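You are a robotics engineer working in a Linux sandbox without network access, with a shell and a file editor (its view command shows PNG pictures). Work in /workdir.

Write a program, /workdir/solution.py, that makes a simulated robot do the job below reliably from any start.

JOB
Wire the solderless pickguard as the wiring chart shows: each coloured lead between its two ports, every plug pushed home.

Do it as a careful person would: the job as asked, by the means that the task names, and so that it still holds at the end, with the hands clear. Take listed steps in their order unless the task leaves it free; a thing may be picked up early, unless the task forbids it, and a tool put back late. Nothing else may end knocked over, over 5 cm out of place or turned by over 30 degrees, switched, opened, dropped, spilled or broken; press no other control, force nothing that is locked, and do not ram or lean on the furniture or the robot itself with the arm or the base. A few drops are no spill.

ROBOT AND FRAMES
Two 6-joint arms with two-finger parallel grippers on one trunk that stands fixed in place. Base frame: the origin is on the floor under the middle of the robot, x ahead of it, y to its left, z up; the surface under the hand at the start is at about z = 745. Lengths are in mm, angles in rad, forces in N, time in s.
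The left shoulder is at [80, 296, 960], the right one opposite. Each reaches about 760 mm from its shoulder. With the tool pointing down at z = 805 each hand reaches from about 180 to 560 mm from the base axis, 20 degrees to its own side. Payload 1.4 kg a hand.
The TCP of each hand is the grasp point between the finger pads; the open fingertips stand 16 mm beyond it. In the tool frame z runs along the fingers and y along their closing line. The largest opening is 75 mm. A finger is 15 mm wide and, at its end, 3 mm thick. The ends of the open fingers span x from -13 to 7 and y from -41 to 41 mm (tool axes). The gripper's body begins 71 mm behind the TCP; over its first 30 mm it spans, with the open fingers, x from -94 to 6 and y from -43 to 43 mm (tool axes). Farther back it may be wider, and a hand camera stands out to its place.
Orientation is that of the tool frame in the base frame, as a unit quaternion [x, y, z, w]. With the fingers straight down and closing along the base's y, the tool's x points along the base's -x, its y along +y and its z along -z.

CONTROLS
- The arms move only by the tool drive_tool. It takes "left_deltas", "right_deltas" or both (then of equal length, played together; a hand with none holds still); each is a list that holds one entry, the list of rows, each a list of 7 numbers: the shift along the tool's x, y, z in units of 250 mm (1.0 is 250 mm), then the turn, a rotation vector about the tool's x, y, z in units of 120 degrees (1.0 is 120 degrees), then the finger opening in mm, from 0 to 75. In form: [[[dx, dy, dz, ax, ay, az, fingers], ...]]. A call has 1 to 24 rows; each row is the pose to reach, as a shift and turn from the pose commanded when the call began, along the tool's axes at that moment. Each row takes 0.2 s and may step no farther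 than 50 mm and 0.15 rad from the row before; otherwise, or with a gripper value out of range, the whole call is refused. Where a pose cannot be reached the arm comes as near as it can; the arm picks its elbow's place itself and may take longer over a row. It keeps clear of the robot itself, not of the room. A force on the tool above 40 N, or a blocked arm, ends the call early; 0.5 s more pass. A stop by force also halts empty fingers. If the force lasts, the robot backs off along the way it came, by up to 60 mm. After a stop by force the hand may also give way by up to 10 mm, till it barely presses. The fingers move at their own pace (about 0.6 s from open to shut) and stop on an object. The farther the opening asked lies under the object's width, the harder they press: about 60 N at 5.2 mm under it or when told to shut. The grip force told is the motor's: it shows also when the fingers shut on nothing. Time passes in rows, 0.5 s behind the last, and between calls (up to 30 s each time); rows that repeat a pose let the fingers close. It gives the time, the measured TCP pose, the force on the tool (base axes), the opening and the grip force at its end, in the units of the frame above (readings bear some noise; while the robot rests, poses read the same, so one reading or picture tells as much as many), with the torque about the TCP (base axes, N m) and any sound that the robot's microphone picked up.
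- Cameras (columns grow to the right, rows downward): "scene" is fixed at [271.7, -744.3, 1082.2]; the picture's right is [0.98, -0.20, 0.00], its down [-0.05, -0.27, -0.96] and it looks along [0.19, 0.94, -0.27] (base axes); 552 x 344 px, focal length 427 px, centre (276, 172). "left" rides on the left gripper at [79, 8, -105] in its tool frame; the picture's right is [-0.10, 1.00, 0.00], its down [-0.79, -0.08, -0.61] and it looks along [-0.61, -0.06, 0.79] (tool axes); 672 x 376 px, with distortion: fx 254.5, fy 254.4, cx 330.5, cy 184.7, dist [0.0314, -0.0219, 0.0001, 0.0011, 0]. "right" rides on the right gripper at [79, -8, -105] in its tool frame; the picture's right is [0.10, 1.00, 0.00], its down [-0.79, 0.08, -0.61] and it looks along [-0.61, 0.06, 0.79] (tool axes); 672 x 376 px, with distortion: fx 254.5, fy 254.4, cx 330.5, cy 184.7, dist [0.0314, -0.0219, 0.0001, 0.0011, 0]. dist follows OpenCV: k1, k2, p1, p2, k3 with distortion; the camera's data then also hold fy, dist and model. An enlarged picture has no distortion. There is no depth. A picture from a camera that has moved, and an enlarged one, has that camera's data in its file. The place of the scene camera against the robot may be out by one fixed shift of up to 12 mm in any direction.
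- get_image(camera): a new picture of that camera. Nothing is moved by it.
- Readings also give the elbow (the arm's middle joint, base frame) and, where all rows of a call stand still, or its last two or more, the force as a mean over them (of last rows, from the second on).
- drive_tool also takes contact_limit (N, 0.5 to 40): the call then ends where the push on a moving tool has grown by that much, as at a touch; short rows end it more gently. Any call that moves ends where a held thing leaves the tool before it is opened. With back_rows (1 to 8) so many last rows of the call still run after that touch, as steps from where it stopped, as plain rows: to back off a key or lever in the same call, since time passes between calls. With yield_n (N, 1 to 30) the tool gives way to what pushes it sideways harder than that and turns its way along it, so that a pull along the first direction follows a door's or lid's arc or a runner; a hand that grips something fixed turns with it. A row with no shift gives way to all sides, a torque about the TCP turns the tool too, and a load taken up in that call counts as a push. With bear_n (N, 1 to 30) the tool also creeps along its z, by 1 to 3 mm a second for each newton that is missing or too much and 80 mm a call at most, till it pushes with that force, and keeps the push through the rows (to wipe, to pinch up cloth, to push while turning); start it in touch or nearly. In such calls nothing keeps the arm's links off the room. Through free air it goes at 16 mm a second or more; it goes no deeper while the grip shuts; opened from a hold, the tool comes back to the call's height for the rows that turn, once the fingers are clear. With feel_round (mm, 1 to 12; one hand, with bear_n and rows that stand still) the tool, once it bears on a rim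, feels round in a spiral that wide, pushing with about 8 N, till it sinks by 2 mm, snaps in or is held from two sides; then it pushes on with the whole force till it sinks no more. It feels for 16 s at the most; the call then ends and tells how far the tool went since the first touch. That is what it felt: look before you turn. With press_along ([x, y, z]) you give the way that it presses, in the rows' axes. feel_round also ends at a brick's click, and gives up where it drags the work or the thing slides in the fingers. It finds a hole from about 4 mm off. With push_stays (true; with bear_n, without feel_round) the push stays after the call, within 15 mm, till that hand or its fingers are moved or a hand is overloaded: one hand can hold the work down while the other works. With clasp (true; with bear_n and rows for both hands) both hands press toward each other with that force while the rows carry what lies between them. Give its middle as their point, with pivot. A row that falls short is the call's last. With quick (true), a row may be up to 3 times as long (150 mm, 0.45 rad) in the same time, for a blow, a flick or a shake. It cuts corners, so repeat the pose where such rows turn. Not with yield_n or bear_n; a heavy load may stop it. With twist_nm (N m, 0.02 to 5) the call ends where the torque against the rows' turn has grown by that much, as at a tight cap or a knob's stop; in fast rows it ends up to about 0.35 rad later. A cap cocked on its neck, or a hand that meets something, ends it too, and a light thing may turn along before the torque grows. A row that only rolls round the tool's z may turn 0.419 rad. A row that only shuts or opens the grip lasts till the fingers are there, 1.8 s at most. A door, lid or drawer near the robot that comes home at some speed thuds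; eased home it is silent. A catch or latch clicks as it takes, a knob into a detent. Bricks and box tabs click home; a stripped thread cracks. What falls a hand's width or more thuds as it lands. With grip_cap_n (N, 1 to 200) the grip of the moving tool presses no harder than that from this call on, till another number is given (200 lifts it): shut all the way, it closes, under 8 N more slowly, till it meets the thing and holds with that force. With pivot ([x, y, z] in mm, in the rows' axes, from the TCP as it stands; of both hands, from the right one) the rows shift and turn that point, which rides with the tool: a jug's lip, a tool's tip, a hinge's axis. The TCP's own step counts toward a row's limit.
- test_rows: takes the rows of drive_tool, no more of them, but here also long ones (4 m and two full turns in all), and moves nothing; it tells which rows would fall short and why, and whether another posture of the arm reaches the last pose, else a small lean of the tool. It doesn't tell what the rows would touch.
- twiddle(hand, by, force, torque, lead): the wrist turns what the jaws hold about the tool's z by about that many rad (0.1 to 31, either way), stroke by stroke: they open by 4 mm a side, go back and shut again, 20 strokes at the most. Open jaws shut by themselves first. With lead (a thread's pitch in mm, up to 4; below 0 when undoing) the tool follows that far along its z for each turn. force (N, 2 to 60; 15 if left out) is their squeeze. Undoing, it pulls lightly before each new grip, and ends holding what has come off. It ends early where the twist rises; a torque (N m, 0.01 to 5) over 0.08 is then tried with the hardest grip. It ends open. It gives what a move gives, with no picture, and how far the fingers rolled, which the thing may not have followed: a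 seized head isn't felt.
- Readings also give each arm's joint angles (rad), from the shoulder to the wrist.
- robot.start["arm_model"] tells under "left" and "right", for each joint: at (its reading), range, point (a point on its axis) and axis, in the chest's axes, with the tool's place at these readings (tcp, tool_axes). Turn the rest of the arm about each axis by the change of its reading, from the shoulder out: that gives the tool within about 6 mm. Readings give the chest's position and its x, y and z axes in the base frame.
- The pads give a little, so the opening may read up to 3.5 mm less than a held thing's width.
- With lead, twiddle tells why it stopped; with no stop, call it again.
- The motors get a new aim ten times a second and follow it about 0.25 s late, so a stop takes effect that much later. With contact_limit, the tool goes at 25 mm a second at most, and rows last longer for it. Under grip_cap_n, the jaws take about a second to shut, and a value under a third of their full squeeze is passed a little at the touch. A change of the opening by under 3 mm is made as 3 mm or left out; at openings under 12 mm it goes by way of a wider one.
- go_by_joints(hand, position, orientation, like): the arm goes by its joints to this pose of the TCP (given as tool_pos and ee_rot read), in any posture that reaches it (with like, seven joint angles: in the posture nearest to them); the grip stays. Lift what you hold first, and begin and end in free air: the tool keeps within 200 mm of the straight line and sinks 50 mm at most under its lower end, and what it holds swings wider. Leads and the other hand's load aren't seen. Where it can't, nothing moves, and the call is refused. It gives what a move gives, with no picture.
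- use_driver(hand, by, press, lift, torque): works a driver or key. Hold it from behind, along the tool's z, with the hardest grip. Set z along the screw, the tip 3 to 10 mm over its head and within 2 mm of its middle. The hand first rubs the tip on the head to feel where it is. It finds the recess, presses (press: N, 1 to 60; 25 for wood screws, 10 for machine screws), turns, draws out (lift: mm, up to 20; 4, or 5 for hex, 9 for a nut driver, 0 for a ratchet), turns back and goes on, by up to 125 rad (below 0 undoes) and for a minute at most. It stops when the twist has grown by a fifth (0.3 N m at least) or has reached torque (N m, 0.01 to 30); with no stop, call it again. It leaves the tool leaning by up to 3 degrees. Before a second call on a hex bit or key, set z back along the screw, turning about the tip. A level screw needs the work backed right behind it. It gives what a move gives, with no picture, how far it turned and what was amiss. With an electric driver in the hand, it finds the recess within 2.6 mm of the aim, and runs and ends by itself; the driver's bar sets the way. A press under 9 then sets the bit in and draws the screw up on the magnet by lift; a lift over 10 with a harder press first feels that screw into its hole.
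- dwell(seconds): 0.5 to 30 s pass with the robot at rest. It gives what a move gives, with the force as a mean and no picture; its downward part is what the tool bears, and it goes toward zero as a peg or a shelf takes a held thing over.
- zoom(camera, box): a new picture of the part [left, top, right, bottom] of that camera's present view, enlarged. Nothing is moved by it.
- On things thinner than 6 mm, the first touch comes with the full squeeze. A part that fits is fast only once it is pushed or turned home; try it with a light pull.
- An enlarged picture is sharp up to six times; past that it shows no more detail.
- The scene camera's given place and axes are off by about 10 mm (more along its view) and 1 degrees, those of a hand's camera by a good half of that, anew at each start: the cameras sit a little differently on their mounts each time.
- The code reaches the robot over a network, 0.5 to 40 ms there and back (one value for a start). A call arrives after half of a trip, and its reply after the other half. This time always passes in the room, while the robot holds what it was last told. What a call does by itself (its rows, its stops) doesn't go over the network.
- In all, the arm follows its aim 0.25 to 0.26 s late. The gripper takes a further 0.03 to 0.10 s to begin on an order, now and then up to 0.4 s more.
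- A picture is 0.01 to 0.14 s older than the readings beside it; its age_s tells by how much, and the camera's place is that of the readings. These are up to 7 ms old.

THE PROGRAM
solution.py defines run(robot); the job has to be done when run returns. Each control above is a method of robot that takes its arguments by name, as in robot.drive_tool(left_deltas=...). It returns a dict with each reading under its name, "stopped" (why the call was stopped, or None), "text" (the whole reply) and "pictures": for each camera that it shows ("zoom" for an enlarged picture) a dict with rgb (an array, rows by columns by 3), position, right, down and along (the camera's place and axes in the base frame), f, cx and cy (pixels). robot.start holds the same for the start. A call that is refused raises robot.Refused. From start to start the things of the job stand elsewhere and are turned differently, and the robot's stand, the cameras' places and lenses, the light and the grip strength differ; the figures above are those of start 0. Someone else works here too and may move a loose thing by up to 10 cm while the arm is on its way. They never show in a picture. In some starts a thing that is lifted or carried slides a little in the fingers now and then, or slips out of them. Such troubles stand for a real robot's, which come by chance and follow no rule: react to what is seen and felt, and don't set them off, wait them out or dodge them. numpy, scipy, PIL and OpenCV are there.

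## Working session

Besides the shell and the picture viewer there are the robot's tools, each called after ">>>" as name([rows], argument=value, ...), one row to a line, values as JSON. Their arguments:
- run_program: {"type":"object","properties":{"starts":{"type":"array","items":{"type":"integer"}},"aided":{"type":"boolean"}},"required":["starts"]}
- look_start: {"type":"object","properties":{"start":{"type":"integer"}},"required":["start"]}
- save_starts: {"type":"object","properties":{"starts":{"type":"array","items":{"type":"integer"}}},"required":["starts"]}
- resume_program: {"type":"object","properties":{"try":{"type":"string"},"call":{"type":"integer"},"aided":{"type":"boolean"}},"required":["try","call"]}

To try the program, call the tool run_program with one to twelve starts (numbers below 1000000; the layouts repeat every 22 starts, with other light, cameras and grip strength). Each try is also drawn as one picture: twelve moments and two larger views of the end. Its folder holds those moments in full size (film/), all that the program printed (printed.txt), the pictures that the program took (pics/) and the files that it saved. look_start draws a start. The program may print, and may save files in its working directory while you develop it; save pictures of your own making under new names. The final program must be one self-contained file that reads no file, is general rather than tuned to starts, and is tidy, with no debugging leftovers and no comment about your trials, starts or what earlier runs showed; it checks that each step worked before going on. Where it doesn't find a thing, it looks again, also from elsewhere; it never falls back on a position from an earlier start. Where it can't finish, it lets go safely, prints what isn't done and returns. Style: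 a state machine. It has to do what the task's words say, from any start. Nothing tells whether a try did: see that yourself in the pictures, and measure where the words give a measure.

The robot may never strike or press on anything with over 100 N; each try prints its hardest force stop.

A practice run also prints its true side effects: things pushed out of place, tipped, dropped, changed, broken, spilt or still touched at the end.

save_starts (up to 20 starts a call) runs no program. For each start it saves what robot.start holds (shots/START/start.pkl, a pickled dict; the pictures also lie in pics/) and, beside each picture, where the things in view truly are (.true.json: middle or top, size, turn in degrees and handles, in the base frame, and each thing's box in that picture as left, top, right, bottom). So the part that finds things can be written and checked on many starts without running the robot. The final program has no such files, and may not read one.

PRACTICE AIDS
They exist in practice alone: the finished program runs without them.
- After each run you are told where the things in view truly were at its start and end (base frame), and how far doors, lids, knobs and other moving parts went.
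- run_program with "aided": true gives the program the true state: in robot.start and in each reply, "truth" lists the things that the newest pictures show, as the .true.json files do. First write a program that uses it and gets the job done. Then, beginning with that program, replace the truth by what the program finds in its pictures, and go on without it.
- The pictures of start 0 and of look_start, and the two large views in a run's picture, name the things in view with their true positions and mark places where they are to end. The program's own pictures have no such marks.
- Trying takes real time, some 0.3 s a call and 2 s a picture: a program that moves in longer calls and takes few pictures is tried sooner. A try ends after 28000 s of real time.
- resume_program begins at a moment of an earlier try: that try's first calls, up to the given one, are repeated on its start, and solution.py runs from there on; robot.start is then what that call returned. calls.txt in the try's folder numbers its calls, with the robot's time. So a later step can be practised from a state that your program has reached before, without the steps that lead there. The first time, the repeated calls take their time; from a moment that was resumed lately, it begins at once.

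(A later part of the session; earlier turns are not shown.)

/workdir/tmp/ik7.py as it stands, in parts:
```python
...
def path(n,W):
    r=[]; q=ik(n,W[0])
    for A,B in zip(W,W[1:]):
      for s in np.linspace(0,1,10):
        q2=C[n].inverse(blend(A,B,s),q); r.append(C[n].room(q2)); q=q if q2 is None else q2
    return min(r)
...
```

>>> run_program(starts=[410,411,412,413,414,415,416,417,418,419,420,421], aided=false)

```text
start 410: the program ran to its end; ended at 1124 s after 865 calls; force stops 0; side effects: none; picture: runs/045_start410/film.png
truly, at the start (base frame, mm): white lead middle [470.0, 226.0, 759.0]; white plug middle [390.0, 226.0, 758.0], turned 0.0 degrees; white plug middle [550.0, 226.0, 758.0], turned 180.0 degrees; yellow lead middle [470.0, 150.0, 759.0]; yellow plug middle [390.0, 150.0, 758.0], turned 0.0 degrees; yellow plug middle [550.0, 150.0, 758.0], turned 180.0 degrees; red lead middle [470.0, 264.0, 759.0]; red plug middle [390.0, 264.0, 758.0], turned 0.0 degrees; red plug middle [550.0, 264.0, 758.0], turned 180.0 degrees; blue lead middle [470.0, 188.0, 759.0]; blue plug middle [390.0, 188.0, 758.0], turned 0.0 degrees; blue plug middle [550.0, 188.0, 758.0], turned 180.0 degrees; green lead middle [470.0, -336.0, 759.0]; green plug middle [390.0, -336.0, 758.0], turned 0.0 degrees; green plug middle [550.0, -336.0, 758.0], turned 180.0 degrees; orange lead middle [470.0, -260.0, 759.0]
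truly, at the end (base frame, mm): white lead middle [489.0, 56.0, 795.0]; white plug middle [433.0, 44.0, 801.0], turned 1.0 degrees; white plug middle [490.0, 35.0, 801.0], turned 2.0 degrees; yellow lead middle [495.0, 10.0, 801.0]; yellow plug middle [433.0, 16.0, 801.0], turned 0.0 degrees; yellow plug middle [490.0, -23.0, 801.0], turned 1.0 degrees; red lead middle [495.0, -36.0, 807.0]; red plug middle [433.0, -12.0, 801.0], turned 0.0 degrees; red plug middle [490.0, -81.0, 801.0], turned 1.0 degrees; blue lead middle [471.0, -76.0, 798.0]; blue plug middle [433.0, -40.0, 801.0], turned 0.0 degrees; blue plug middle [450.0, -79.0, 801.0], turned 1.0 degrees; green lead middle [455.0, -108.0, 803.0]; green plug middle [413.0, -136.0, 801.0], turned 1.0 degrees; green plug middle [417.0, -93.0, 801.0], turned 1.0 degrees; orange lead middle [429.0, -181.0, 808.0]
All leads are wired and pushed home.

start 411: the program ran to its end; ended at 788 s after 589 calls; force stops 0; side effects: none; picture: runs/045_start411/film.png
truly, at the start (base frame, mm): white lead middle [370.0, 226.0, 759.0]; white plug middle [290.0, 226.0, 758.0], turned 0.0 degrees; white plug middle [450.0, 226.0, 758.0], turned 180.0 degrees; yellow lead middle [370.0, 150.0, 759.0]; yellow plug middle [290.0, 150.0, 758.0], turned 0.0 degrees; yellow plug middle [450.0, 150.0, 758.0], turned 180.0 degrees; red lead middle [370.0, 264.0, 759.0]; red plug middle [290.0, 264.0, 758.0], turned 0.0 degrees; red plug middle [450.0, 264.0, 758.0], turned 180.0 degrees; blue lead middle [370.0, 188.0, 759.0]; blue plug middle [290.0, 188.0, 758.0], turned 0.0 degrees; blue plug middle [450.0, 188.0, 758.0], turned 180.0 degrees; green lead middle [370.0, -336.0, 759.0]; green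 plug middle [290.0, -336.0, 758.0], turned 0.0 degrees; green plug middle [450.0, -336.0, 758.0], turned 180.0 degrees; orange lead middle [370.0, -260.0, 759.0]
truly, at the end (base frame, mm): white lead middle [390.0, 56.0, 795.0]; white plug middle [333.0, 44.0, 801.0], turned 0.0 degrees; white plug middle [390.0, 35.0, 801.0], turned 0.0 degrees; yellow lead middle [395.0, 10.0, 801.0]; yellow plug middle [333.0, 16.0, 801.0], turned 0.0 degrees; yellow plug middle [390.0, -23.0, 801.0], turned 0.0 degrees; red lead middle [395.0, -36.0, 807.0]; red plug middle [333.0, -12.0, 801.0], turned 0.0 degrees; red plug middle [390.0, -81.0, 801.0], turned 1.0 degrees; blue lead middle [370.0, -76.0, 798.0]; blue plug middle [333.0, -40.0, 801.0], turned 0.0 degrees; blue plug middle [350.0, -79.0, 801.0], turned 1.0 degrees; green lead middle [343.0, -127.0, 791.0]; green plug middle [313.0, -136.0, 801.0], turned 1.0 degrees; green plug middle [317.0, -93.0, 801.0], turned 1.0 degrees; orange lead middle [321.0, -186.0, 794.0]
All leads are wired and pushed home.

start 412: the program ran to its end; ended at 762 s after 555 calls; force stops 0; side effects: none; picture: runs/045_start412/film.png
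truly, at the start (base frame, mm): white lead middle [370.0, 326.0, 759.0]; white plug middle [290.0, 326.0, 758.0], turned 0.0 degrees; white plug middle [450.0, 326.0, 758.0], turned 180.0 degrees; yellow lead middle [370.0, 250.0, 759.0]; yellow plug middle [290.0, 250.0, 758.0], turned 0.0 degrees; yellow plug middle [450.0, 250.0, 758.0], turned 180.0 degrees; red lead middle [370.0, 364.0, 759.0]; red plug middle [290.0, 364.0, 758.0], turned 0.0 degrees; red plug middle [450.0, 364.0, 758.0], turned 180.0 degrees; blue lead middle [370.0, 288.0, 759.0]; blue plug middle [290.0, 288.0, 758.0], turned 0.0 degrees; blue plug middle [450.0, 288.0, 758.0], turned 180.0 degrees; green lead middle [370.0, -236.0, 759.0]; green plug middle [290.0, -236.0, 758.0], turned 0.0 degrees; green plug middle [450.0, -236.0, 758.0], turned 180.0 degrees; orange lead middle [370.0, -160.0, 759.0]
truly, at the end (base frame, mm): white lead middle [385.0, 119.0, 804.0]; white plug middle [390.0, 135.0, 801.0], turned 0.0 degrees; white plug middle [333.0, 144.0, 801.0], turned 1.0 degrees; yellow lead middle [391.0, 116.0, 805.0]; yellow plug middle [333.0, 116.0, 801.0], turned 0.0 degrees; yellow plug middle [390.0, 77.0, 801.0], turned 1.0 degrees; red lead middle [395.0, 64.0, 807.0]; red plug middle [333.0, 88.0, 801.0], turned 0.0 degrees; red plug middle [390.0, 19.0, 801.0], turned 0.0 degrees; blue lead middle [370.0, 24.0, 798.0]; blue plug middle [333.0, 60.0, 801.0], turned 0.0 degrees; blue plug middle [350.0, 21.0, 801.0], turned 1.0 degrees; green lead middle [343.0, -27.0, 791.0]; green plug middle [313.0, -36.0, 801.0], turned 1.0 degrees; green plug middle [317.0, 7.0, 801.0], turned 0.0 degrees; orange lead middle [321.0, -86.0, 793.0]
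All leads are wired and pushed home.

start 413: the program ran to its end; ended at 801 s after 601 calls; force stops 0; side effects: none; picture: runs/045_start413/film.png
truly, at the start (base frame, mm): white lead middle [370.0, 276.0, 759.0]; white plug middle [290.0, 276.0, 758.0], turned 0.0 degrees; white plug middle [450.0, 276.0, 758.0], turned 180.0 degrees; yellow lead middle [370.0, 200.0, 759.0]; yellow plug middle [290.0, 200.0, 758.0], turned 0.0 degrees; yellow plug middle [450.0, 200.0, 758.0], turned 180.0 degrees; red lead middle [370.0, 314.0, 759.0]; red plug middle [290.0, 314.0, 758.0], turned 0.0 degrees; red plug middle [450.0, 314.0, 758.0], turned 180.0 degrees; blue lead middle [370.0, 238.0, 759.0]; blue plug middle [290.0, 238.0, 758.0], turned 0.0 degrees; blue plug middle [450.0, 238.0, 758.0], turned 180.0 degrees; green lead middle [370.0, -286.0, 759.0]; green plug middle [290.0, -286.0, 758.0], turned 0.0 degrees; green plug middle [450.0, -286.0, 758.0], turned 180.0 degrees; orange lead middle [370.0, -210.0, 759.0]
truly, at the end (base frame, mm): white lead middle [390.0, 105.0, 795.0]; white plug middle [333.0, 94.0, 801.0], turned 1.0 degrees; white plug middle [390.0, 85.0, 801.0], turned 1.0 degrees; yellow lead middle [396.0, 61.0, 809.0]; yellow plug middle [333.0, 66.0, 801.0], turned 0.0 degrees; yellow plug middle [390.0, 27.0, 801.0], turned 1.0 degrees; red lead middle [395.0, 14.0, 807.0]; red plug middle [333.0, 38.0, 801.0], turned 0.0 degrees; red plug middle [390.0, -31.0, 801.0], turned 0.0 degrees; blue lead middle [370.0, -26.0, 798.0]; blue plug middle [333.0, 10.0, 801.0], turned 0.0 degrees; blue plug middle [350.0, -29.0, 801.0], turned 0.0 degrees; green lead middle [343.0, -77.0, 791.0]; green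 plug middle [313.0, -86.0, 801.0], turned 1.0 degrees; green plug middle [317.0, -43.0, 801.0], turned 0.0 degrees; orange lead middle [322.0, -136.0, 793.0]
All leads are wired and pushed home.

start 414: the program ran to its end; ended at 801 s after 590 calls; force stops 0; side effects: none; picture: runs/045_start414/film.png
truly, at the start (base frame, mm): white lead middle [370.0, 326.0, 759.0]; white plug middle [290.0, 326.0, 758.0], turned 0.0 degrees; white plug middle [450.0, 326.0, 758.0], turned 180.0 degrees; yellow lead middle [370.0, 250.0, 759.0]; yellow plug middle [290.0, 250.0, 758.0], turned 0.0 degrees; yellow plug middle [450.0, 250.0, 758.0], turned 180.0 degrees; red lead middle [370.0, 364.0, 759.0]; red plug middle [290.0, 364.0, 758.0], turned 0.0 degrees; red plug middle [450.0, 364.0, 758.0], turned 180.0 degrees; blue lead middle [370.0, 288.0, 759.0]; blue plug middle [290.0, 288.0, 758.0], turned 0.0 degrees; blue plug middle [450.0, 288.0, 758.0], turned 180.0 degrees; green lead middle [370.0, -236.0, 759.0]; green plug middle [290.0, -236.0, 758.0], turned 0.0 degrees; green plug middle [450.0, -236.0, 758.0], turned 180.0 degrees; orange lead middle [370.0, -160.0, 759.0]
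truly, at the end (base frame, mm): white lead middle [387.0, 133.0, 815.0]; white plug middle [390.0, 135.0, 801.0], turned 0.0 degrees; white plug middle [333.0, 144.0, 801.0], turned 1.0 degrees; yellow lead middle [390.0, 116.0, 806.0]; yellow plug middle [333.0, 116.0, 801.0], turned 0.0 degrees; yellow plug middle [390.0, 77.0, 801.0], turned 1.0 degrees; red lead middle [395.0, 64.0, 807.0]; red plug middle [333.0, 88.0, 801.0], turned 0.0 degrees; red plug middle [390.0, 19.0, 801.0], turned 1.0 degrees; blue lead middle [370.0, 24.0, 798.0]; blue plug middle [333.0, 60.0, 801.0], turned 0.0 degrees; blue plug middle [350.0, 21.0, 801.0], turned 1.0 degrees; green lead middle [343.0, -27.0, 791.0]; green plug middle [313.0, -36.0, 801.0], turned 1.0 degrees; green plug middle [317.0, 7.0, 801.0], turned 0.0 degrees; orange lead middle [321.0, -86.0, 793.0]
All leads are wired and pushed home.

start 415: the program ran to its end; ended at 944 s after 709 calls; force stops 0; side effects: none; picture: runs/045_start415/film.png
truly, at the start (base frame, mm): white lead middle [420.0, 376.0, 759.0]; white plug middle [340.0, 376.0, 758.0], turned 0.0 degrees; white plug middle [500.0, 376.0, 758.0], turned 180.0 degrees; yellow lead middle [420.0, 300.0, 759.0]; yellow plug middle [340.0, 300.0, 758.0], turned 0.0 degrees; yellow plug middle [500.0, 300.0, 758.0], turned 180.0 degrees; red lead middle [420.0, 414.0, 759.0]; red plug middle [340.0, 414.0, 758.0], turned 0.0 degrees; red plug middle [500.0, 414.0, 758.0], turned 180.0 degrees; blue lead middle [420.0, 338.0, 759.0]; blue plug middle [340.0, 338.0, 758.0], turned 0.0 degrees; blue plug middle [500.0, 338.0, 758.0], turned 180.0 degrees; green lead middle [420.0, -186.0, 759.0]; green plug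 middle [340.0, -186.0, 758.0], turned 0.0 degrees; green plug middle [500.0, -186.0, 758.0], turned 180.0 degrees; orange lead middle [420.0, -110.0, 759.0]
truly, at the end (base frame, mm): white lead middle [434.0, 173.0, 813.0]; white plug middle [440.0, 185.0, 801.0], turned 0.0 degrees; white plug middle [383.0, 194.0, 801.0], turned 1.0 degrees; yellow lead middle [435.0, 141.0, 818.0]; yellow plug middle [440.0, 127.0, 801.0], turned 1.0 degrees; yellow plug middle [383.0, 166.0, 801.0], turned 1.0 degrees; red lead middle [444.0, 111.0, 807.0]; red plug middle [383.0, 138.0, 801.0], turned 1.0 degrees; red plug middle [440.0, 69.0, 801.0], turned 0.0 degrees; blue lead middle [420.0, 74.0, 798.0]; blue plug middle [383.0, 110.0, 801.0], turned 1.0 degrees; blue plug middle [400.0, 71.0, 801.0], turned 1.0 degrees; green lead middle [393.0, 23.0, 791.0]; green plug middle [363.0, 14.0, 801.0], turned 1.0 degrees; green plug middle [367.0, 57.0, 801.0], turned 0.0 degrees; orange lead middle [371.0, -36.0, 794.0]
All leads are wired and pushed home.

start 416: the program ran to its end; ended at 750 s after 563 calls; force stops 0; side effects: none; picture: runs/045_start416/film.png
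truly, at the start (base frame, mm): white lead middle [370.0, 326.0, 759.0]; white plug middle [290.0, 326.0, 758.0], turned 0.0 degrees; white plug middle [450.0, 326.0, 758.0], turned 180.0 degrees; yellow lead middle [370.0, 250.0, 759.0]; yellow plug middle [290.0, 250.0, 758.0], turned 0.0 degrees; yellow plug middle [450.0, 250.0, 758.0], turned 180.0 degrees; red lead middle [370.0, 364.0, 759.0]; red plug middle [290.0, 364.0, 758.0], turned 0.0 degrees; red plug middle [450.0, 364.0, 758.0], turned 180.0 degrees; blue lead middle [370.0, 288.0, 759.0]; blue plug middle [290.0, 288.0, 758.0], turned 0.0 degrees; blue plug middle [450.0, 288.0, 758.0], turned 180.0 degrees; green lead middle [370.0, -236.0, 759.0]; green plug middle [290.0, -236.0, 758.0], turned 0.0 degrees; green plug middle [450.0, -236.0, 758.0], turned 180.0 degrees; orange lead middle [370.0, -160.0, 759.0]
truly, at the end (base frame, mm): white lead middle [390.0, 156.0, 795.0]; white plug middle [333.0, 144.0, 801.0], turned 0.0 degrees; white plug middle [390.0, 135.0, 801.0], turned 1.0 degrees; yellow lead middle [396.0, 110.0, 802.0]; yellow plug middle [333.0, 116.0, 801.0], turned 0.0 degrees; yellow plug middle [390.0, 77.0, 801.0], turned 1.0 degrees; red lead middle [395.0, 64.0, 806.0]; red plug middle [333.0, 88.0, 801.0], turned 0.0 degrees; red plug middle [390.0, 19.0, 801.0], turned 1.0 degrees; blue lead middle [370.0, 24.0, 798.0]; blue plug middle [333.0, 60.0, 801.0], turned 0.0 degrees; blue plug middle [350.0, 21.0, 801.0], turned 0.0 degrees; green lead middle [343.0, -27.0, 791.0]; green plug middle [313.0, -36.0, 801.0], turned 1.0 degrees; green plug middle [317.0, 7.0, 801.0], turned 0.0 degrees; orange lead middle [322.0, -85.0, 793.0]
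All leads are wired and pushed home.

start 417: the program ran to its end; ended at 1098 s after 843 calls; force stops 0; side effects: none; picture: runs/045_start417/film.png
truly, at the start (base frame, mm): white lead middle [420.0, 176.0, 759.0]; white plug middle [340.0, 176.0, 758.0], turned 0.0 degrees; white plug middle [500.0, 176.0, 758.0], turned 180.0 degrees; yellow lead middle [420.0, 100.0, 759.0]; yellow plug middle [340.0, 100.0, 758.0], turned 0.0 degrees; yellow plug middle [500.0, 100.0, 758.0], turned 180.0 degrees; red lead middle [420.0, 214.0, 759.0]; red plug middle [340.0, 214.0, 758.0], turned 0.0 degrees; red plug middle [500.0, 214.0, 758.0], turned 180.0 degrees; blue lead middle [420.0, 138.0, 759.0]; blue plug middle [340.0, 138.0, 758.0], turned 0.0 degrees; blue plug middle [500.0, 138.0, 758.0], turned 180.0 degrees; green lead middle [420.0, -386.0, 759.0]; green plug middle [340.0, -386.0, 758.0], turned 0.0 degrees; green plug middle [500.0, -386.0, 758.0], turned 180.0 degrees; orange lead middle [420.0, -310.0, 759.0]
truly, at the end (base frame, mm): white lead middle [440.0, 6.0, 795.0]; white plug middle [383.0, -6.0, 801.0], turned 0.0 degrees; white plug middle [440.0, -15.0, 801.0], turned 1.0 degrees; yellow lead middle [445.0, -40.0, 801.0]; yellow plug middle [383.0, -34.0, 801.0], turned 0.0 degrees; yellow plug middle [440.0, -73.0, 801.0], turned 1.0 degrees; red lead middle [445.0, -86.0, 807.0]; red plug middle [383.0, -62.0, 801.0], turned 0.0 degrees; red plug middle [440.0, -131.0, 801.0], turned 0.0 degrees; blue lead middle [421.0, -126.0, 798.0]; blue plug middle [383.0, -90.0, 801.0], turned 0.0 degrees; blue plug middle [400.0, -129.0, 801.0], turned 1.0 degrees; green lead middle [404.0, -156.0, 805.0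]; green plug middle [363.0, -186.0, 801.0], turned 1.0 degrees; green plug middle [367.0, -143.0, 801.0], turned 1.0 degrees; orange lead middle [379.0, -231.0, 807.0]
All leads are wired and pushed home.

start 418: the program ran to its end; ended at 877 s after 641 calls; force stops 0; side effects: none; picture: runs/045_start418/film.png
truly, at the start (base frame, mm): white lead middle [420.0, 326.0, 759.0]; white plug middle [340.0, 326.0, 758.0], turned 0.0 degrees; white plug middle [500.0, 326.0, 758.0], turned 180.0 degrees; yellow lead middle [420.0, 250.0, 759.0]; yellow plug middle [340.0, 250.0, 758.0], turned 0.0 degrees; yellow plug middle [500.0, 250.0, 758.0], turned 180.0 degrees; red lead middle [420.0, 364.0, 759.0]; red plug middle [340.0, 364.0, 758.0], turned 0.0 degrees; red plug middle [500.0, 364.0, 758.0], turned 180.0 degrees; blue lead middle [420.0, 288.0, 759.0]; blue plug middle [340.0, 288.0, 758.0], turned 0.0 degrees; blue plug middle [500.0, 288.0, 758.0], turned 180.0 degrees; green lead middle [420.0, -236.0, 759.0]; green plug middle [340.0, -236.0, 758.0], turned 0.0 degrees; green plug middle [500.0, -236.0, 758.0], turned 180.0 degrees; orange lead middle [420.0, -160.0, 759.0]
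truly, at the end (base frame, mm): white lead middle [437.0, 134.0, 815.0]; white plug middle [440.0, 135.0, 801.0], turned 0.0 degrees; white plug middle [383.0, 144.0, 801.0], turned 1.0 degrees; yellow lead middle [441.0, 116.0, 806.0]; yellow plug middle [383.0, 116.0, 801.0], turned 0.0 degrees; yellow plug middle [440.0, 77.0, 801.0], turned 2.0 degrees; red lead middle [445.0, 64.0, 807.0]; red plug middle [383.0, 88.0, 801.0], turned 0.0 degrees; red plug middle [440.0, 19.0, 801.0], turned 1.0 degrees; blue lead middle [420.0, 24.0, 798.0]; blue plug middle [383.0, 60.0, 801.0], turned 0.0 degrees; blue plug middle [400.0, 21.0, 801.0], turned 1.0 degrees; green lead middle [393.0, -27.0, 791.0]; green plug middle [363.0, -36.0, 801.0], turned 1.0 degrees; green plug middle [367.0, 7.0, 801.0], turned 0.0 degrees; orange lead middle [371.0, -86.0, 793.0]
All leads are wired and pushed home.

start 419: the program ran to its end; ended at 892 s after 674 calls; force stops 0; side effects: none; picture: runs/045_start419/film.png
truly, at the start (base frame, mm): white lead middle [470.0, 276.0, 759.0]; white plug middle [390.0, 276.0, 758.0], turned 0.0 degrees; white plug middle [550.0, 276.0, 758.0], turned 180.0 degrees; yellow lead middle [470.0, 200.0, 759.0]; yellow plug middle [390.0, 200.0, 758.0], turned 0.0 degrees; yellow plug middle [550.0, 200.0, 758.0], turned 180.0 degrees; red lead middle [470.0, 314.0, 759.0]; red plug middle [390.0, 314.0, 758.0], turned 0.0 degrees; red plug middle [550.0, 314.0, 758.0], turned 180.0 degrees; blue lead middle [470.0, 238.0, 759.0]; blue plug middle [390.0, 238.0, 758.0], turned 0.0 degrees; blue plug middle [550.0, 238.0, 758.0], turned 180.0 degrees; green lead middle [470.0, -286.0, 759.0]; green plug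 middle [390.0, -286.0, 758.0], turned 0.0 degrees; green plug middle [550.0, -286.0, 758.0], turned 180.0 degrees; orange lead middle [470.0, -210.0, 759.0]
truly, at the end (base frame, mm): white lead middle [483.0, 72.0, 811.0]; white plug middle [490.0, 85.0, 801.0], turned 0.0 degrees; white plug middle [433.0, 94.0, 801.0], turned 1.0 degrees; yellow lead middle [490.0, 66.0, 805.0]; yellow plug middle [433.0, 66.0, 801.0], turned 0.0 degrees; yellow plug middle [490.0, 27.0, 801.0], turned 2.0 degrees; red lead middle [495.0, 14.0, 807.0]; red plug middle [433.0, 38.0, 801.0], turned 0.0 degrees; red plug middle [490.0, -31.0, 801.0], turned 1.0 degrees; blue lead middle [470.0, -26.0, 798.0]; blue plug middle [433.0, 10.0, 801.0], turned 0.0 degrees; blue plug middle [450.0, -29.0, 801.0], turned 1.0 degrees; green lead middle [443.0, -77.0, 791.0]; green plug middle [413.0, -86.0, 801.0], turned 1.0 degrees; green plug middle [417.0, -43.0, 801.0], turned 0.0 degrees; orange lead middle [422.0, -136.0, 794.0]
All leads are wired and pushed home.

start 420: the program ran to its end; ended at 879 s after 644 calls; force stops 0; side effects: none; picture: runs/045_start420/film.png
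truly, at the start (base frame, mm): white lead middle [420.0, 326.0, 759.0]; white plug middle [340.0, 326.0, 758.0], turned 0.0 degrees; white plug middle [500.0, 326.0, 758.0], turned 180.0 degrees; yellow lead middle [420.0, 250.0, 759.0]; yellow plug middle [340.0, 250.0, 758.0], turned 0.0 degrees; yellow plug middle [500.0, 250.0, 758.0], turned 180.0 degrees; red lead middle [420.0, 364.0, 759.0]; red plug middle [340.0, 364.0, 758.0], turned 0.0 degrees; red plug middle [500.0, 364.0, 758.0], turned 180.0 degrees; blue lead middle [420.0, 288.0, 759.0]; blue plug middle [340.0, 288.0, 758.0], turned 0.0 degrees; blue plug middle [500.0, 288.0, 758.0], turned 180.0 degrees; green lead middle [420.0, -236.0, 759.0]; green plug middle [340.0, -236.0, 758.0], turned 0.0 degrees; green plug middle [500.0, -236.0, 758.0], turned 180.0 degrees; orange lead middle [420.0, -160.0, 759.0]
truly, at the end (base frame, mm): white lead middle [437.0, 134.0, 815.0]; white plug middle [440.0, 135.0, 801.0], turned 0.0 degrees; white plug middle [383.0, 144.0, 801.0], turned 1.0 degrees; yellow lead middle [440.0, 116.0, 806.0]; yellow plug middle [383.0, 116.0, 801.0], turned 1.0 degrees; yellow plug middle [440.0, 77.0, 801.0], turned 1.0 degrees; red lead middle [445.0, 64.0, 807.0]; red plug middle [383.0, 88.0, 801.0], turned 0.0 degrees; red plug middle [440.0, 19.0, 801.0], turned 1.0 degrees; blue lead middle [420.0, 24.0, 798.0]; blue plug middle [383.0, 60.0, 801.0], turned 0.0 degrees; blue plug middle [400.0, 21.0, 801.0], turned 0.0 degrees; green lead middle [393.0, -27.0, 791.0]; green plug middle [363.0, -36.0, 801.0], turned 1.0 degrees; green plug middle [367.0, 7.0, 801.0], turned 0.0 degrees; orange lead middle [372.0, -86.0, 794.0]
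All leads are wired and pushed home.

start 421: the program ran to its end; ended at 942 s after 689 calls; force stops 1, the hardest at 40 N; side effects: none; picture: runs/045_start421/film.png
truly, at the start (base frame, mm): white lead middle [470.0, 326.0, 759.0]; white plug middle [390.0, 326.0, 758.0], turned 0.0 degrees; white plug middle [550.0, 326.0, 758.0], turned -180.0 degrees; yellow lead middle [470.0, 250.0, 759.0]; yellow plug middle [390.0, 250.0, 758.0], turned 0.0 degrees; yellow plug middle [550.0, 250.0, 758.0], turned -180.0 degrees; red lead middle [470.0, 364.0, 759.0]; red plug middle [390.0, 364.0, 758.0], turned 0.0 degrees; red plug middle [550.0, 364.0, 758.0], turned -180.0 degrees; blue lead middle [470.0, 288.0, 759.0]; blue plug middle [390.0, 288.0, 758.0], turned 0.0 degrees; blue plug middle [550.0, 288.0, 758.0], turned -180.0 degrees; green lead middle [470.0, -236.0, 759.0]; green plug middle [390.0, -236.0, 758.0], turned 0.0 degrees; green plug middle [550.0, -236.0, 758.0], turned -180.0 degrees; orange lead middle [470.0, -160.0, 759.0]
truly, at the end (base frame, mm): white lead middle [485.0, 125.0, 815.0]; white plug middle [490.0, 135.0, 801.0], turned 0.0 degrees; white plug middle [433.0, 144.0, 801.0], turned 1.0 degrees; yellow lead middle [479.0, 83.0, 811.0]; yellow plug middle [490.0, 77.0, 801.0], turned 0.0 degrees; yellow plug middle [433.0, 116.0, 801.0], turned 1.0 degrees; red lead middle [494.0, 64.0, 802.0]; red plug middle [433.0, 88.0, 801.0], turned 0.0 degrees; red plug middle [490.0, 19.0, 801.0], turned 1.0 degrees; blue lead middle [470.0, 24.0, 798.0]; blue plug middle [433.0, 60.0, 801.0], turned 1.0 degrees; blue plug middle [450.0, 21.0, 801.0], turned 1.0 degrees; green lead middle [443.0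, -27.0, 791.0]; green plug middle [413.0, -36.0, 801.0], turned 1.0 degrees; green plug middle [417.0, 7.0, 801.0], turned 0.0 degrees; orange lead middle [421.0, -86.0, 794.0]
All leads are wired and pushed home.
```

```bash
cd /workdir; ls runs/045_start410 runs/045_start410/film; cat tmp/pv.py; cat runs/045_start421/printed.txt; grep -n -i "stop" runs/045_start421/calls.txt | head
```

```text
runs/045_start410:
calls.txt
film
film.png
pics
printed.txt
solution.py

runs/045_start410/film:
00_0s.png
01_39s.png
02_75s.png
03_132s.png
04_185s.png
05_269s.png
06_373s.png
07_517s.png
08_679s.png
09_845s.png
10_990s.png
11_1124s.png
# pv.py RUNDIR cols scale a b c | a-b : montage of pictures by file number
import sys,glob,os,cv2,numpy as np
d=glob.glob(f'/workdir/runs/{sys.argv[1]}')[0]; cols=int(sys.argv[2]); sc=float(sys.argv[3])
fs={int(os.path.basename(f).split('_')[0]):f for f in glob.glob(d+'/pics/*_zoom.png')}
ns=[]
for a in sys.argv[4:]:
    if ':' in a: lo,hi=a.split(':'); ns+=sorted(fs)[int(lo) if lo else None:int(hi) if hi else None]
    elif '-' in a: lo,hi=map(int,a.split('-')); ns+=[n for n in sorted(fs) if lo<=n<=hi]
    else: ns.append(int(a))
ims=[]
for n in ns:
    im=cv2.imread(fs[n]); im=(255*(im/255.)**float(os.environ.get('GAMMA',.8))).astype(np.uint8)
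    if 'CROP' in os.environ: x0,y0,x1,y1=map(int,os.environ['CROP'].split(',')); im=im[y0:y1,x0:x1]; im=cv2.resize(im,None,fx=sc,fy=sc,interpolation=cv2.INTER_CUBIC)
    else: im=cv2.resize(im,(int(672*sc),int(376*sc)),interpolation=cv2.INTER_AREA)
    cv2.putText(im,str(n),(3,14),0,.5,(0,255,255),1); ims.append(im)
while len(ims)%cols: ims.append(0*ims[0])
cv2.imwrite('/workdir/tmp/m.png',np.vstack([np.hstack(ims[i:i+cols]) for i in range(0,len(ims),cols)])); print(ns)
All leads are wired and pushed home.
```

View /workdir/runs/045_start421/film.png

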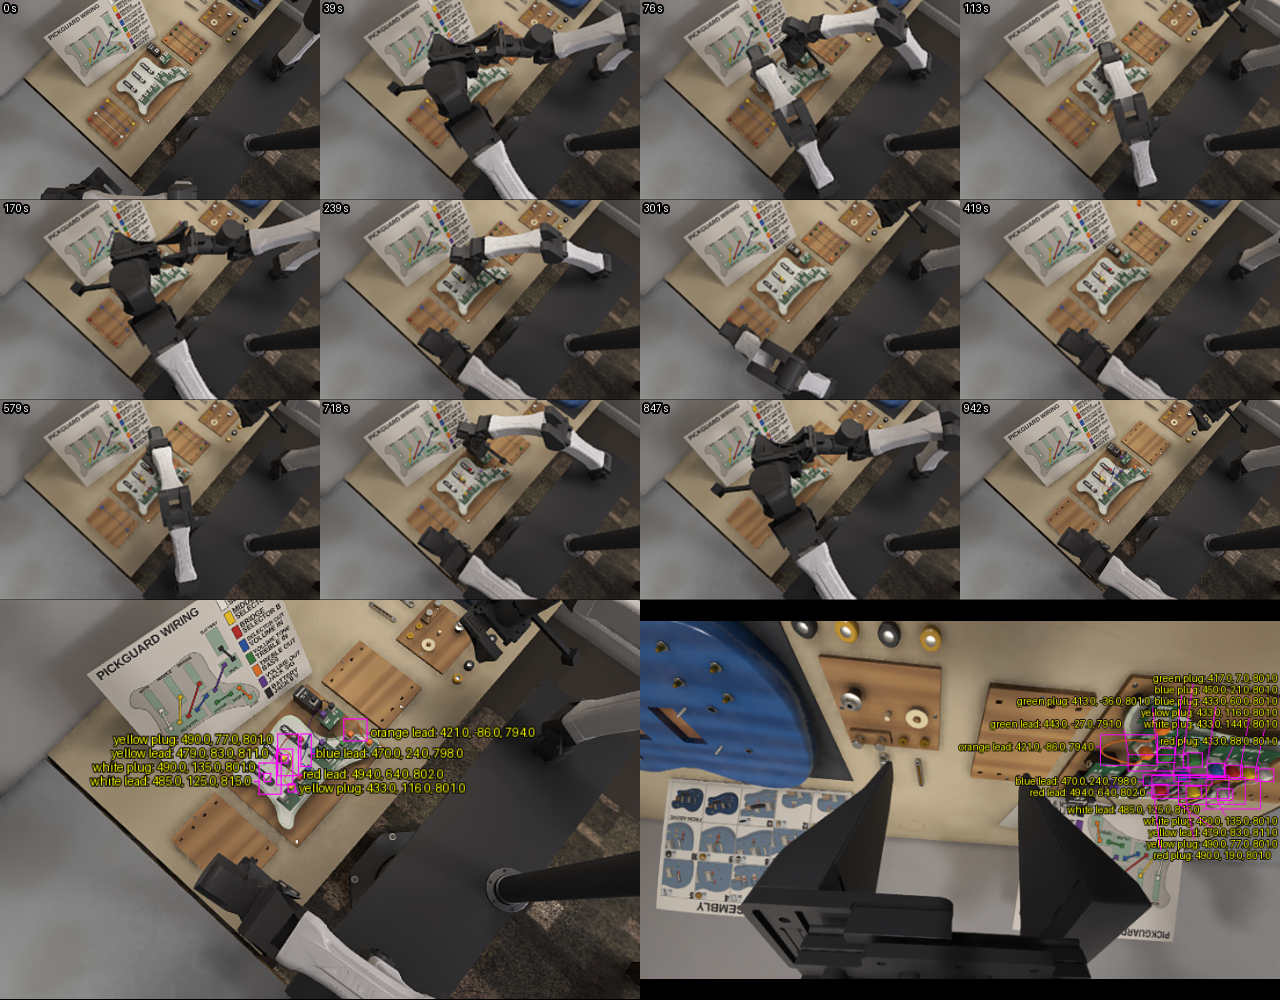

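```bash
cd /workdir; head -c 600 runs/045_start421/calls.txt; echo; cat tmp/pt.py; grep -n "def check" -A48 solution.py; python tmp/pv.py 045_start421 7 0.33 -28:
```

```text
1 1.8 s drive_tool
2 1.8 s zoom
3 1.9 s zoom
4 3.7 s drive_tool
5 3.8 s zoom
6 4.1 s zoom
7 5.8 s drive_tool
8 5.8 s zoom
9 5.9 s zoom
10 8.9 s drive_tool
11 10.5 s drive_tool
12 10.5 s zoom
13 12.0 s drive_tool
14 12.0 s zoom
15 12.2 s zoom
16 14.5 s drive_tool
17 14.5 s zoom
18 16.0 s drive_tool
19 17.3 s drive_tool
20 17.3 s zoom
21 17.5 s zoom
22 21.9 s drive_tool
23 23.3 s drive_tool
24 28.0 s drive_tool
25 31.9 s drive_tool
26 31.9 s zoom
27 38.6 s drive_tool
28 38.6 s zoom
29 41.2 s drive_tool
30 41.3 s zoom
31 45.1 s drive_tool
32 45.1 s zoom
33 47.9 s drive_tool
34 47.9 s zoom
35 51.4
# pt.py RUNDIR t0 t1 : zoom pictures with their time, camera and enlargement
import sys,glob,os,json
d=glob.glob(f'/workdir/runs/{sys.argv[1]}')[0]
fs=sorted(glob.glob(d+'/pics/*_zoom.json'),key=lambda f:int(os.path.basename(f).split('_')[0]))
calls=[l.split() for l in open(d+'/calls.txt') if 'zoom' in l]
for f,c in zip(fs,calls):
    j=json.load(open(f))
    if float(sys.argv[2])<=float(c[1])<=float(sys.argv[3]): print(os.path.basename(f).split('_')[0],'call',c[0],'t',c[1],'f',round(j['f']),[round(v) for v in j['position']])
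2179:    def check(self):
2180-        """Look whether every plug is well down in its port, from close by where that is in doubt."""
2181-        seated = [plug for plug in self.bench.plugs if plug.hole in PORTS and self.wired(plug.colour)]
2182-        for plug in [plug for side in (1, -1) for plug in doubtful(self.planner, seated, side)]:
2183-            lean, hand = self.planner.nearest_hand(HOLES[plug.hole])
2184-            standing = inspect(hand, plug, lean)
2185-            plug.proud = standing is not None and stands_proud(standing)
2186-        self.setbacks.update(plug.colour for plug in seated if plug.hole is None)
2187-        self.checked = True
2188-        return State.CHOOSE
2189-
2190-    def recover(self):
2191-        """Find out what the hands still hold, and go on from there."""
2192-        if self.setbacks[None] >= MAX_SETBACKS:
2193-            return State.FINISH
2194-        if self.planner is None:
2195-            return State.LOCATE
2196-        for hand in self.hands:
2197-            hand.settle()
2198-            if hand.width < 7 or hand.plug and hand.plug.hole:
2199-                let_go(hand)
2200-        for hand in self.holders:
2201-            partner = self.bench.partner(hand.plug)
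2202-            if not hand.square and (hand.other.plug or partner.hole in PORTS):
2203-                let_go(hand)
2204-        for hand in self.hands:
2205-            if not hand.plug:
2206-                withdraw(hand)
2207-        if self.setbacks[self.colour] >= MAX_SETBACKS:
2208-            self.put_away()
2209-        if len(self.holders) != 1:
2210-            return State.LOWER if self.holders else State.CHOOSE
2211-        self.first = self.holders[0]
2212-        if self.bench.partner(self.first.plug).hole not in PORTS:
2213-            return State.LIFT
2214-        self.first.rise(np.clip(PORT_TOP + 45 - self.first.pose[2, 3], 0, 25), pace=8)
2215-        self.choose_ports()
2216-        return State.SEAT
2217-
2218-    def put_away(self):
2219-        """Give up the lead in hand."""
2220-        for hand in self.holders:
2221-            if hand.other.plug:
2222-                withdraw(hand)
2223-            else:
2224-                lay_down(hand)
2225-
2226-    def finish(self):
2227-        """Clear the hands, and tell what is not done."""
[692, 694, 695, 704, 705, 710, 712, 713, 714, 715, 716, 717, 718, 719, 720, 723, 725, 726, 727, 728, 729, 730, 731, 732, 733, 736, 738, 739]
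```

View /workdir/tmp/m.png

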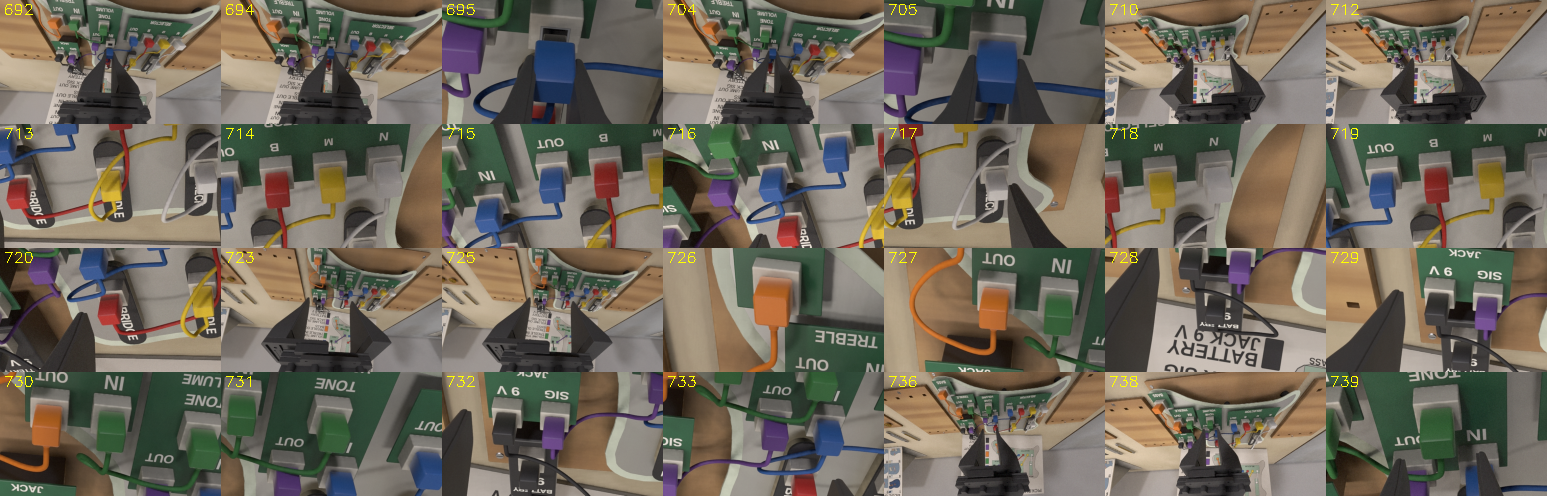

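```bash
cd /workdir; cat > tmp/ends.py <<'EOF'
# ends.py RUN start... : the closing zooms of the right-hand plugs, a row for each start
import sys,glob,os,cv2,numpy as np,json
rows=[]
for s in sys.argv[2:]:
    d=f'/workdir/runs/{sys.argv[1]}_start{s}'
    fs={int(os.path.basename(f).split('_')[0]):f for f in glob.glob(d+'/pics/*_zoom.png')}
    ns=sorted(fs); groups=[[ns[0]]]
    for n in ns[1:]:
        if n==groups[-1][-1]+1: groups[-1].append(n)
        else: groups.append([n])
    g=[g for g in groups if len(g)>=8][-1][-8:]
    ims=[]
    for n in g:
        im=cv2.imread(fs[n]); im=(255*(im/255.)**.65).astype(np.uint8)
        h,w=im.shape[:2]; im=im[:, w//2-150:w//2+150]; im=cv2.resize(im,(195,244),interpolation=cv2.INTER_AREA)
        cv2.putText(im,f'{s}:{n}',(3,14),0,.45,(0,255,255),1); ims.append(im)
    rows.append(np.hstack(ims)); print(s,g,'last',ns[-1])
cv2.imwrite('/workdir/tmp/m.png',np.vstack(rows))
EOF
python tmp/ends.py 045 410 411 412 413; cp tmp/m.png tmp/e1.png; python tmp/ends.py 045 414 415 416 417; cp tmp/m.png tmp/e2.png; python tmp/ends.py 045 418 419 420 421; cp tmp/m.png tmp/e3.png
```

```text
410 [912, 913, 914, 915, 916, 917, 918, 919] last 919
411 [629, 630, 631, 632, 633, 634, 635, 636] last 636
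412 [588, 589, 590, 591, 592, 593, 594, 595] last 601
413 [641, 642, 643, 644, 645, 646, 647, 648] last 648
414 [624, 625, 626, 627, 628, 629, 630, 631] last 637
415 [747, 748, 749, 750, 751, 752, 753, 754] last 760
416 [600, 601, 602, 603, 604, 605, 606, 607] last 607
417 [885, 886, 887, 888, 889, 890, 891, 892] last 897
418 [683, 684, 685, 686, 687, 688, 689, 690] last 690
419 [710, 711, 712, 713, 714, 715, 716, 717] last 722
420 [681, 682, 683, 684, 685, 686, 687, 688] last 693
421 [726, 727, 728, 729, 730, 731, 732, 733] last 739
```

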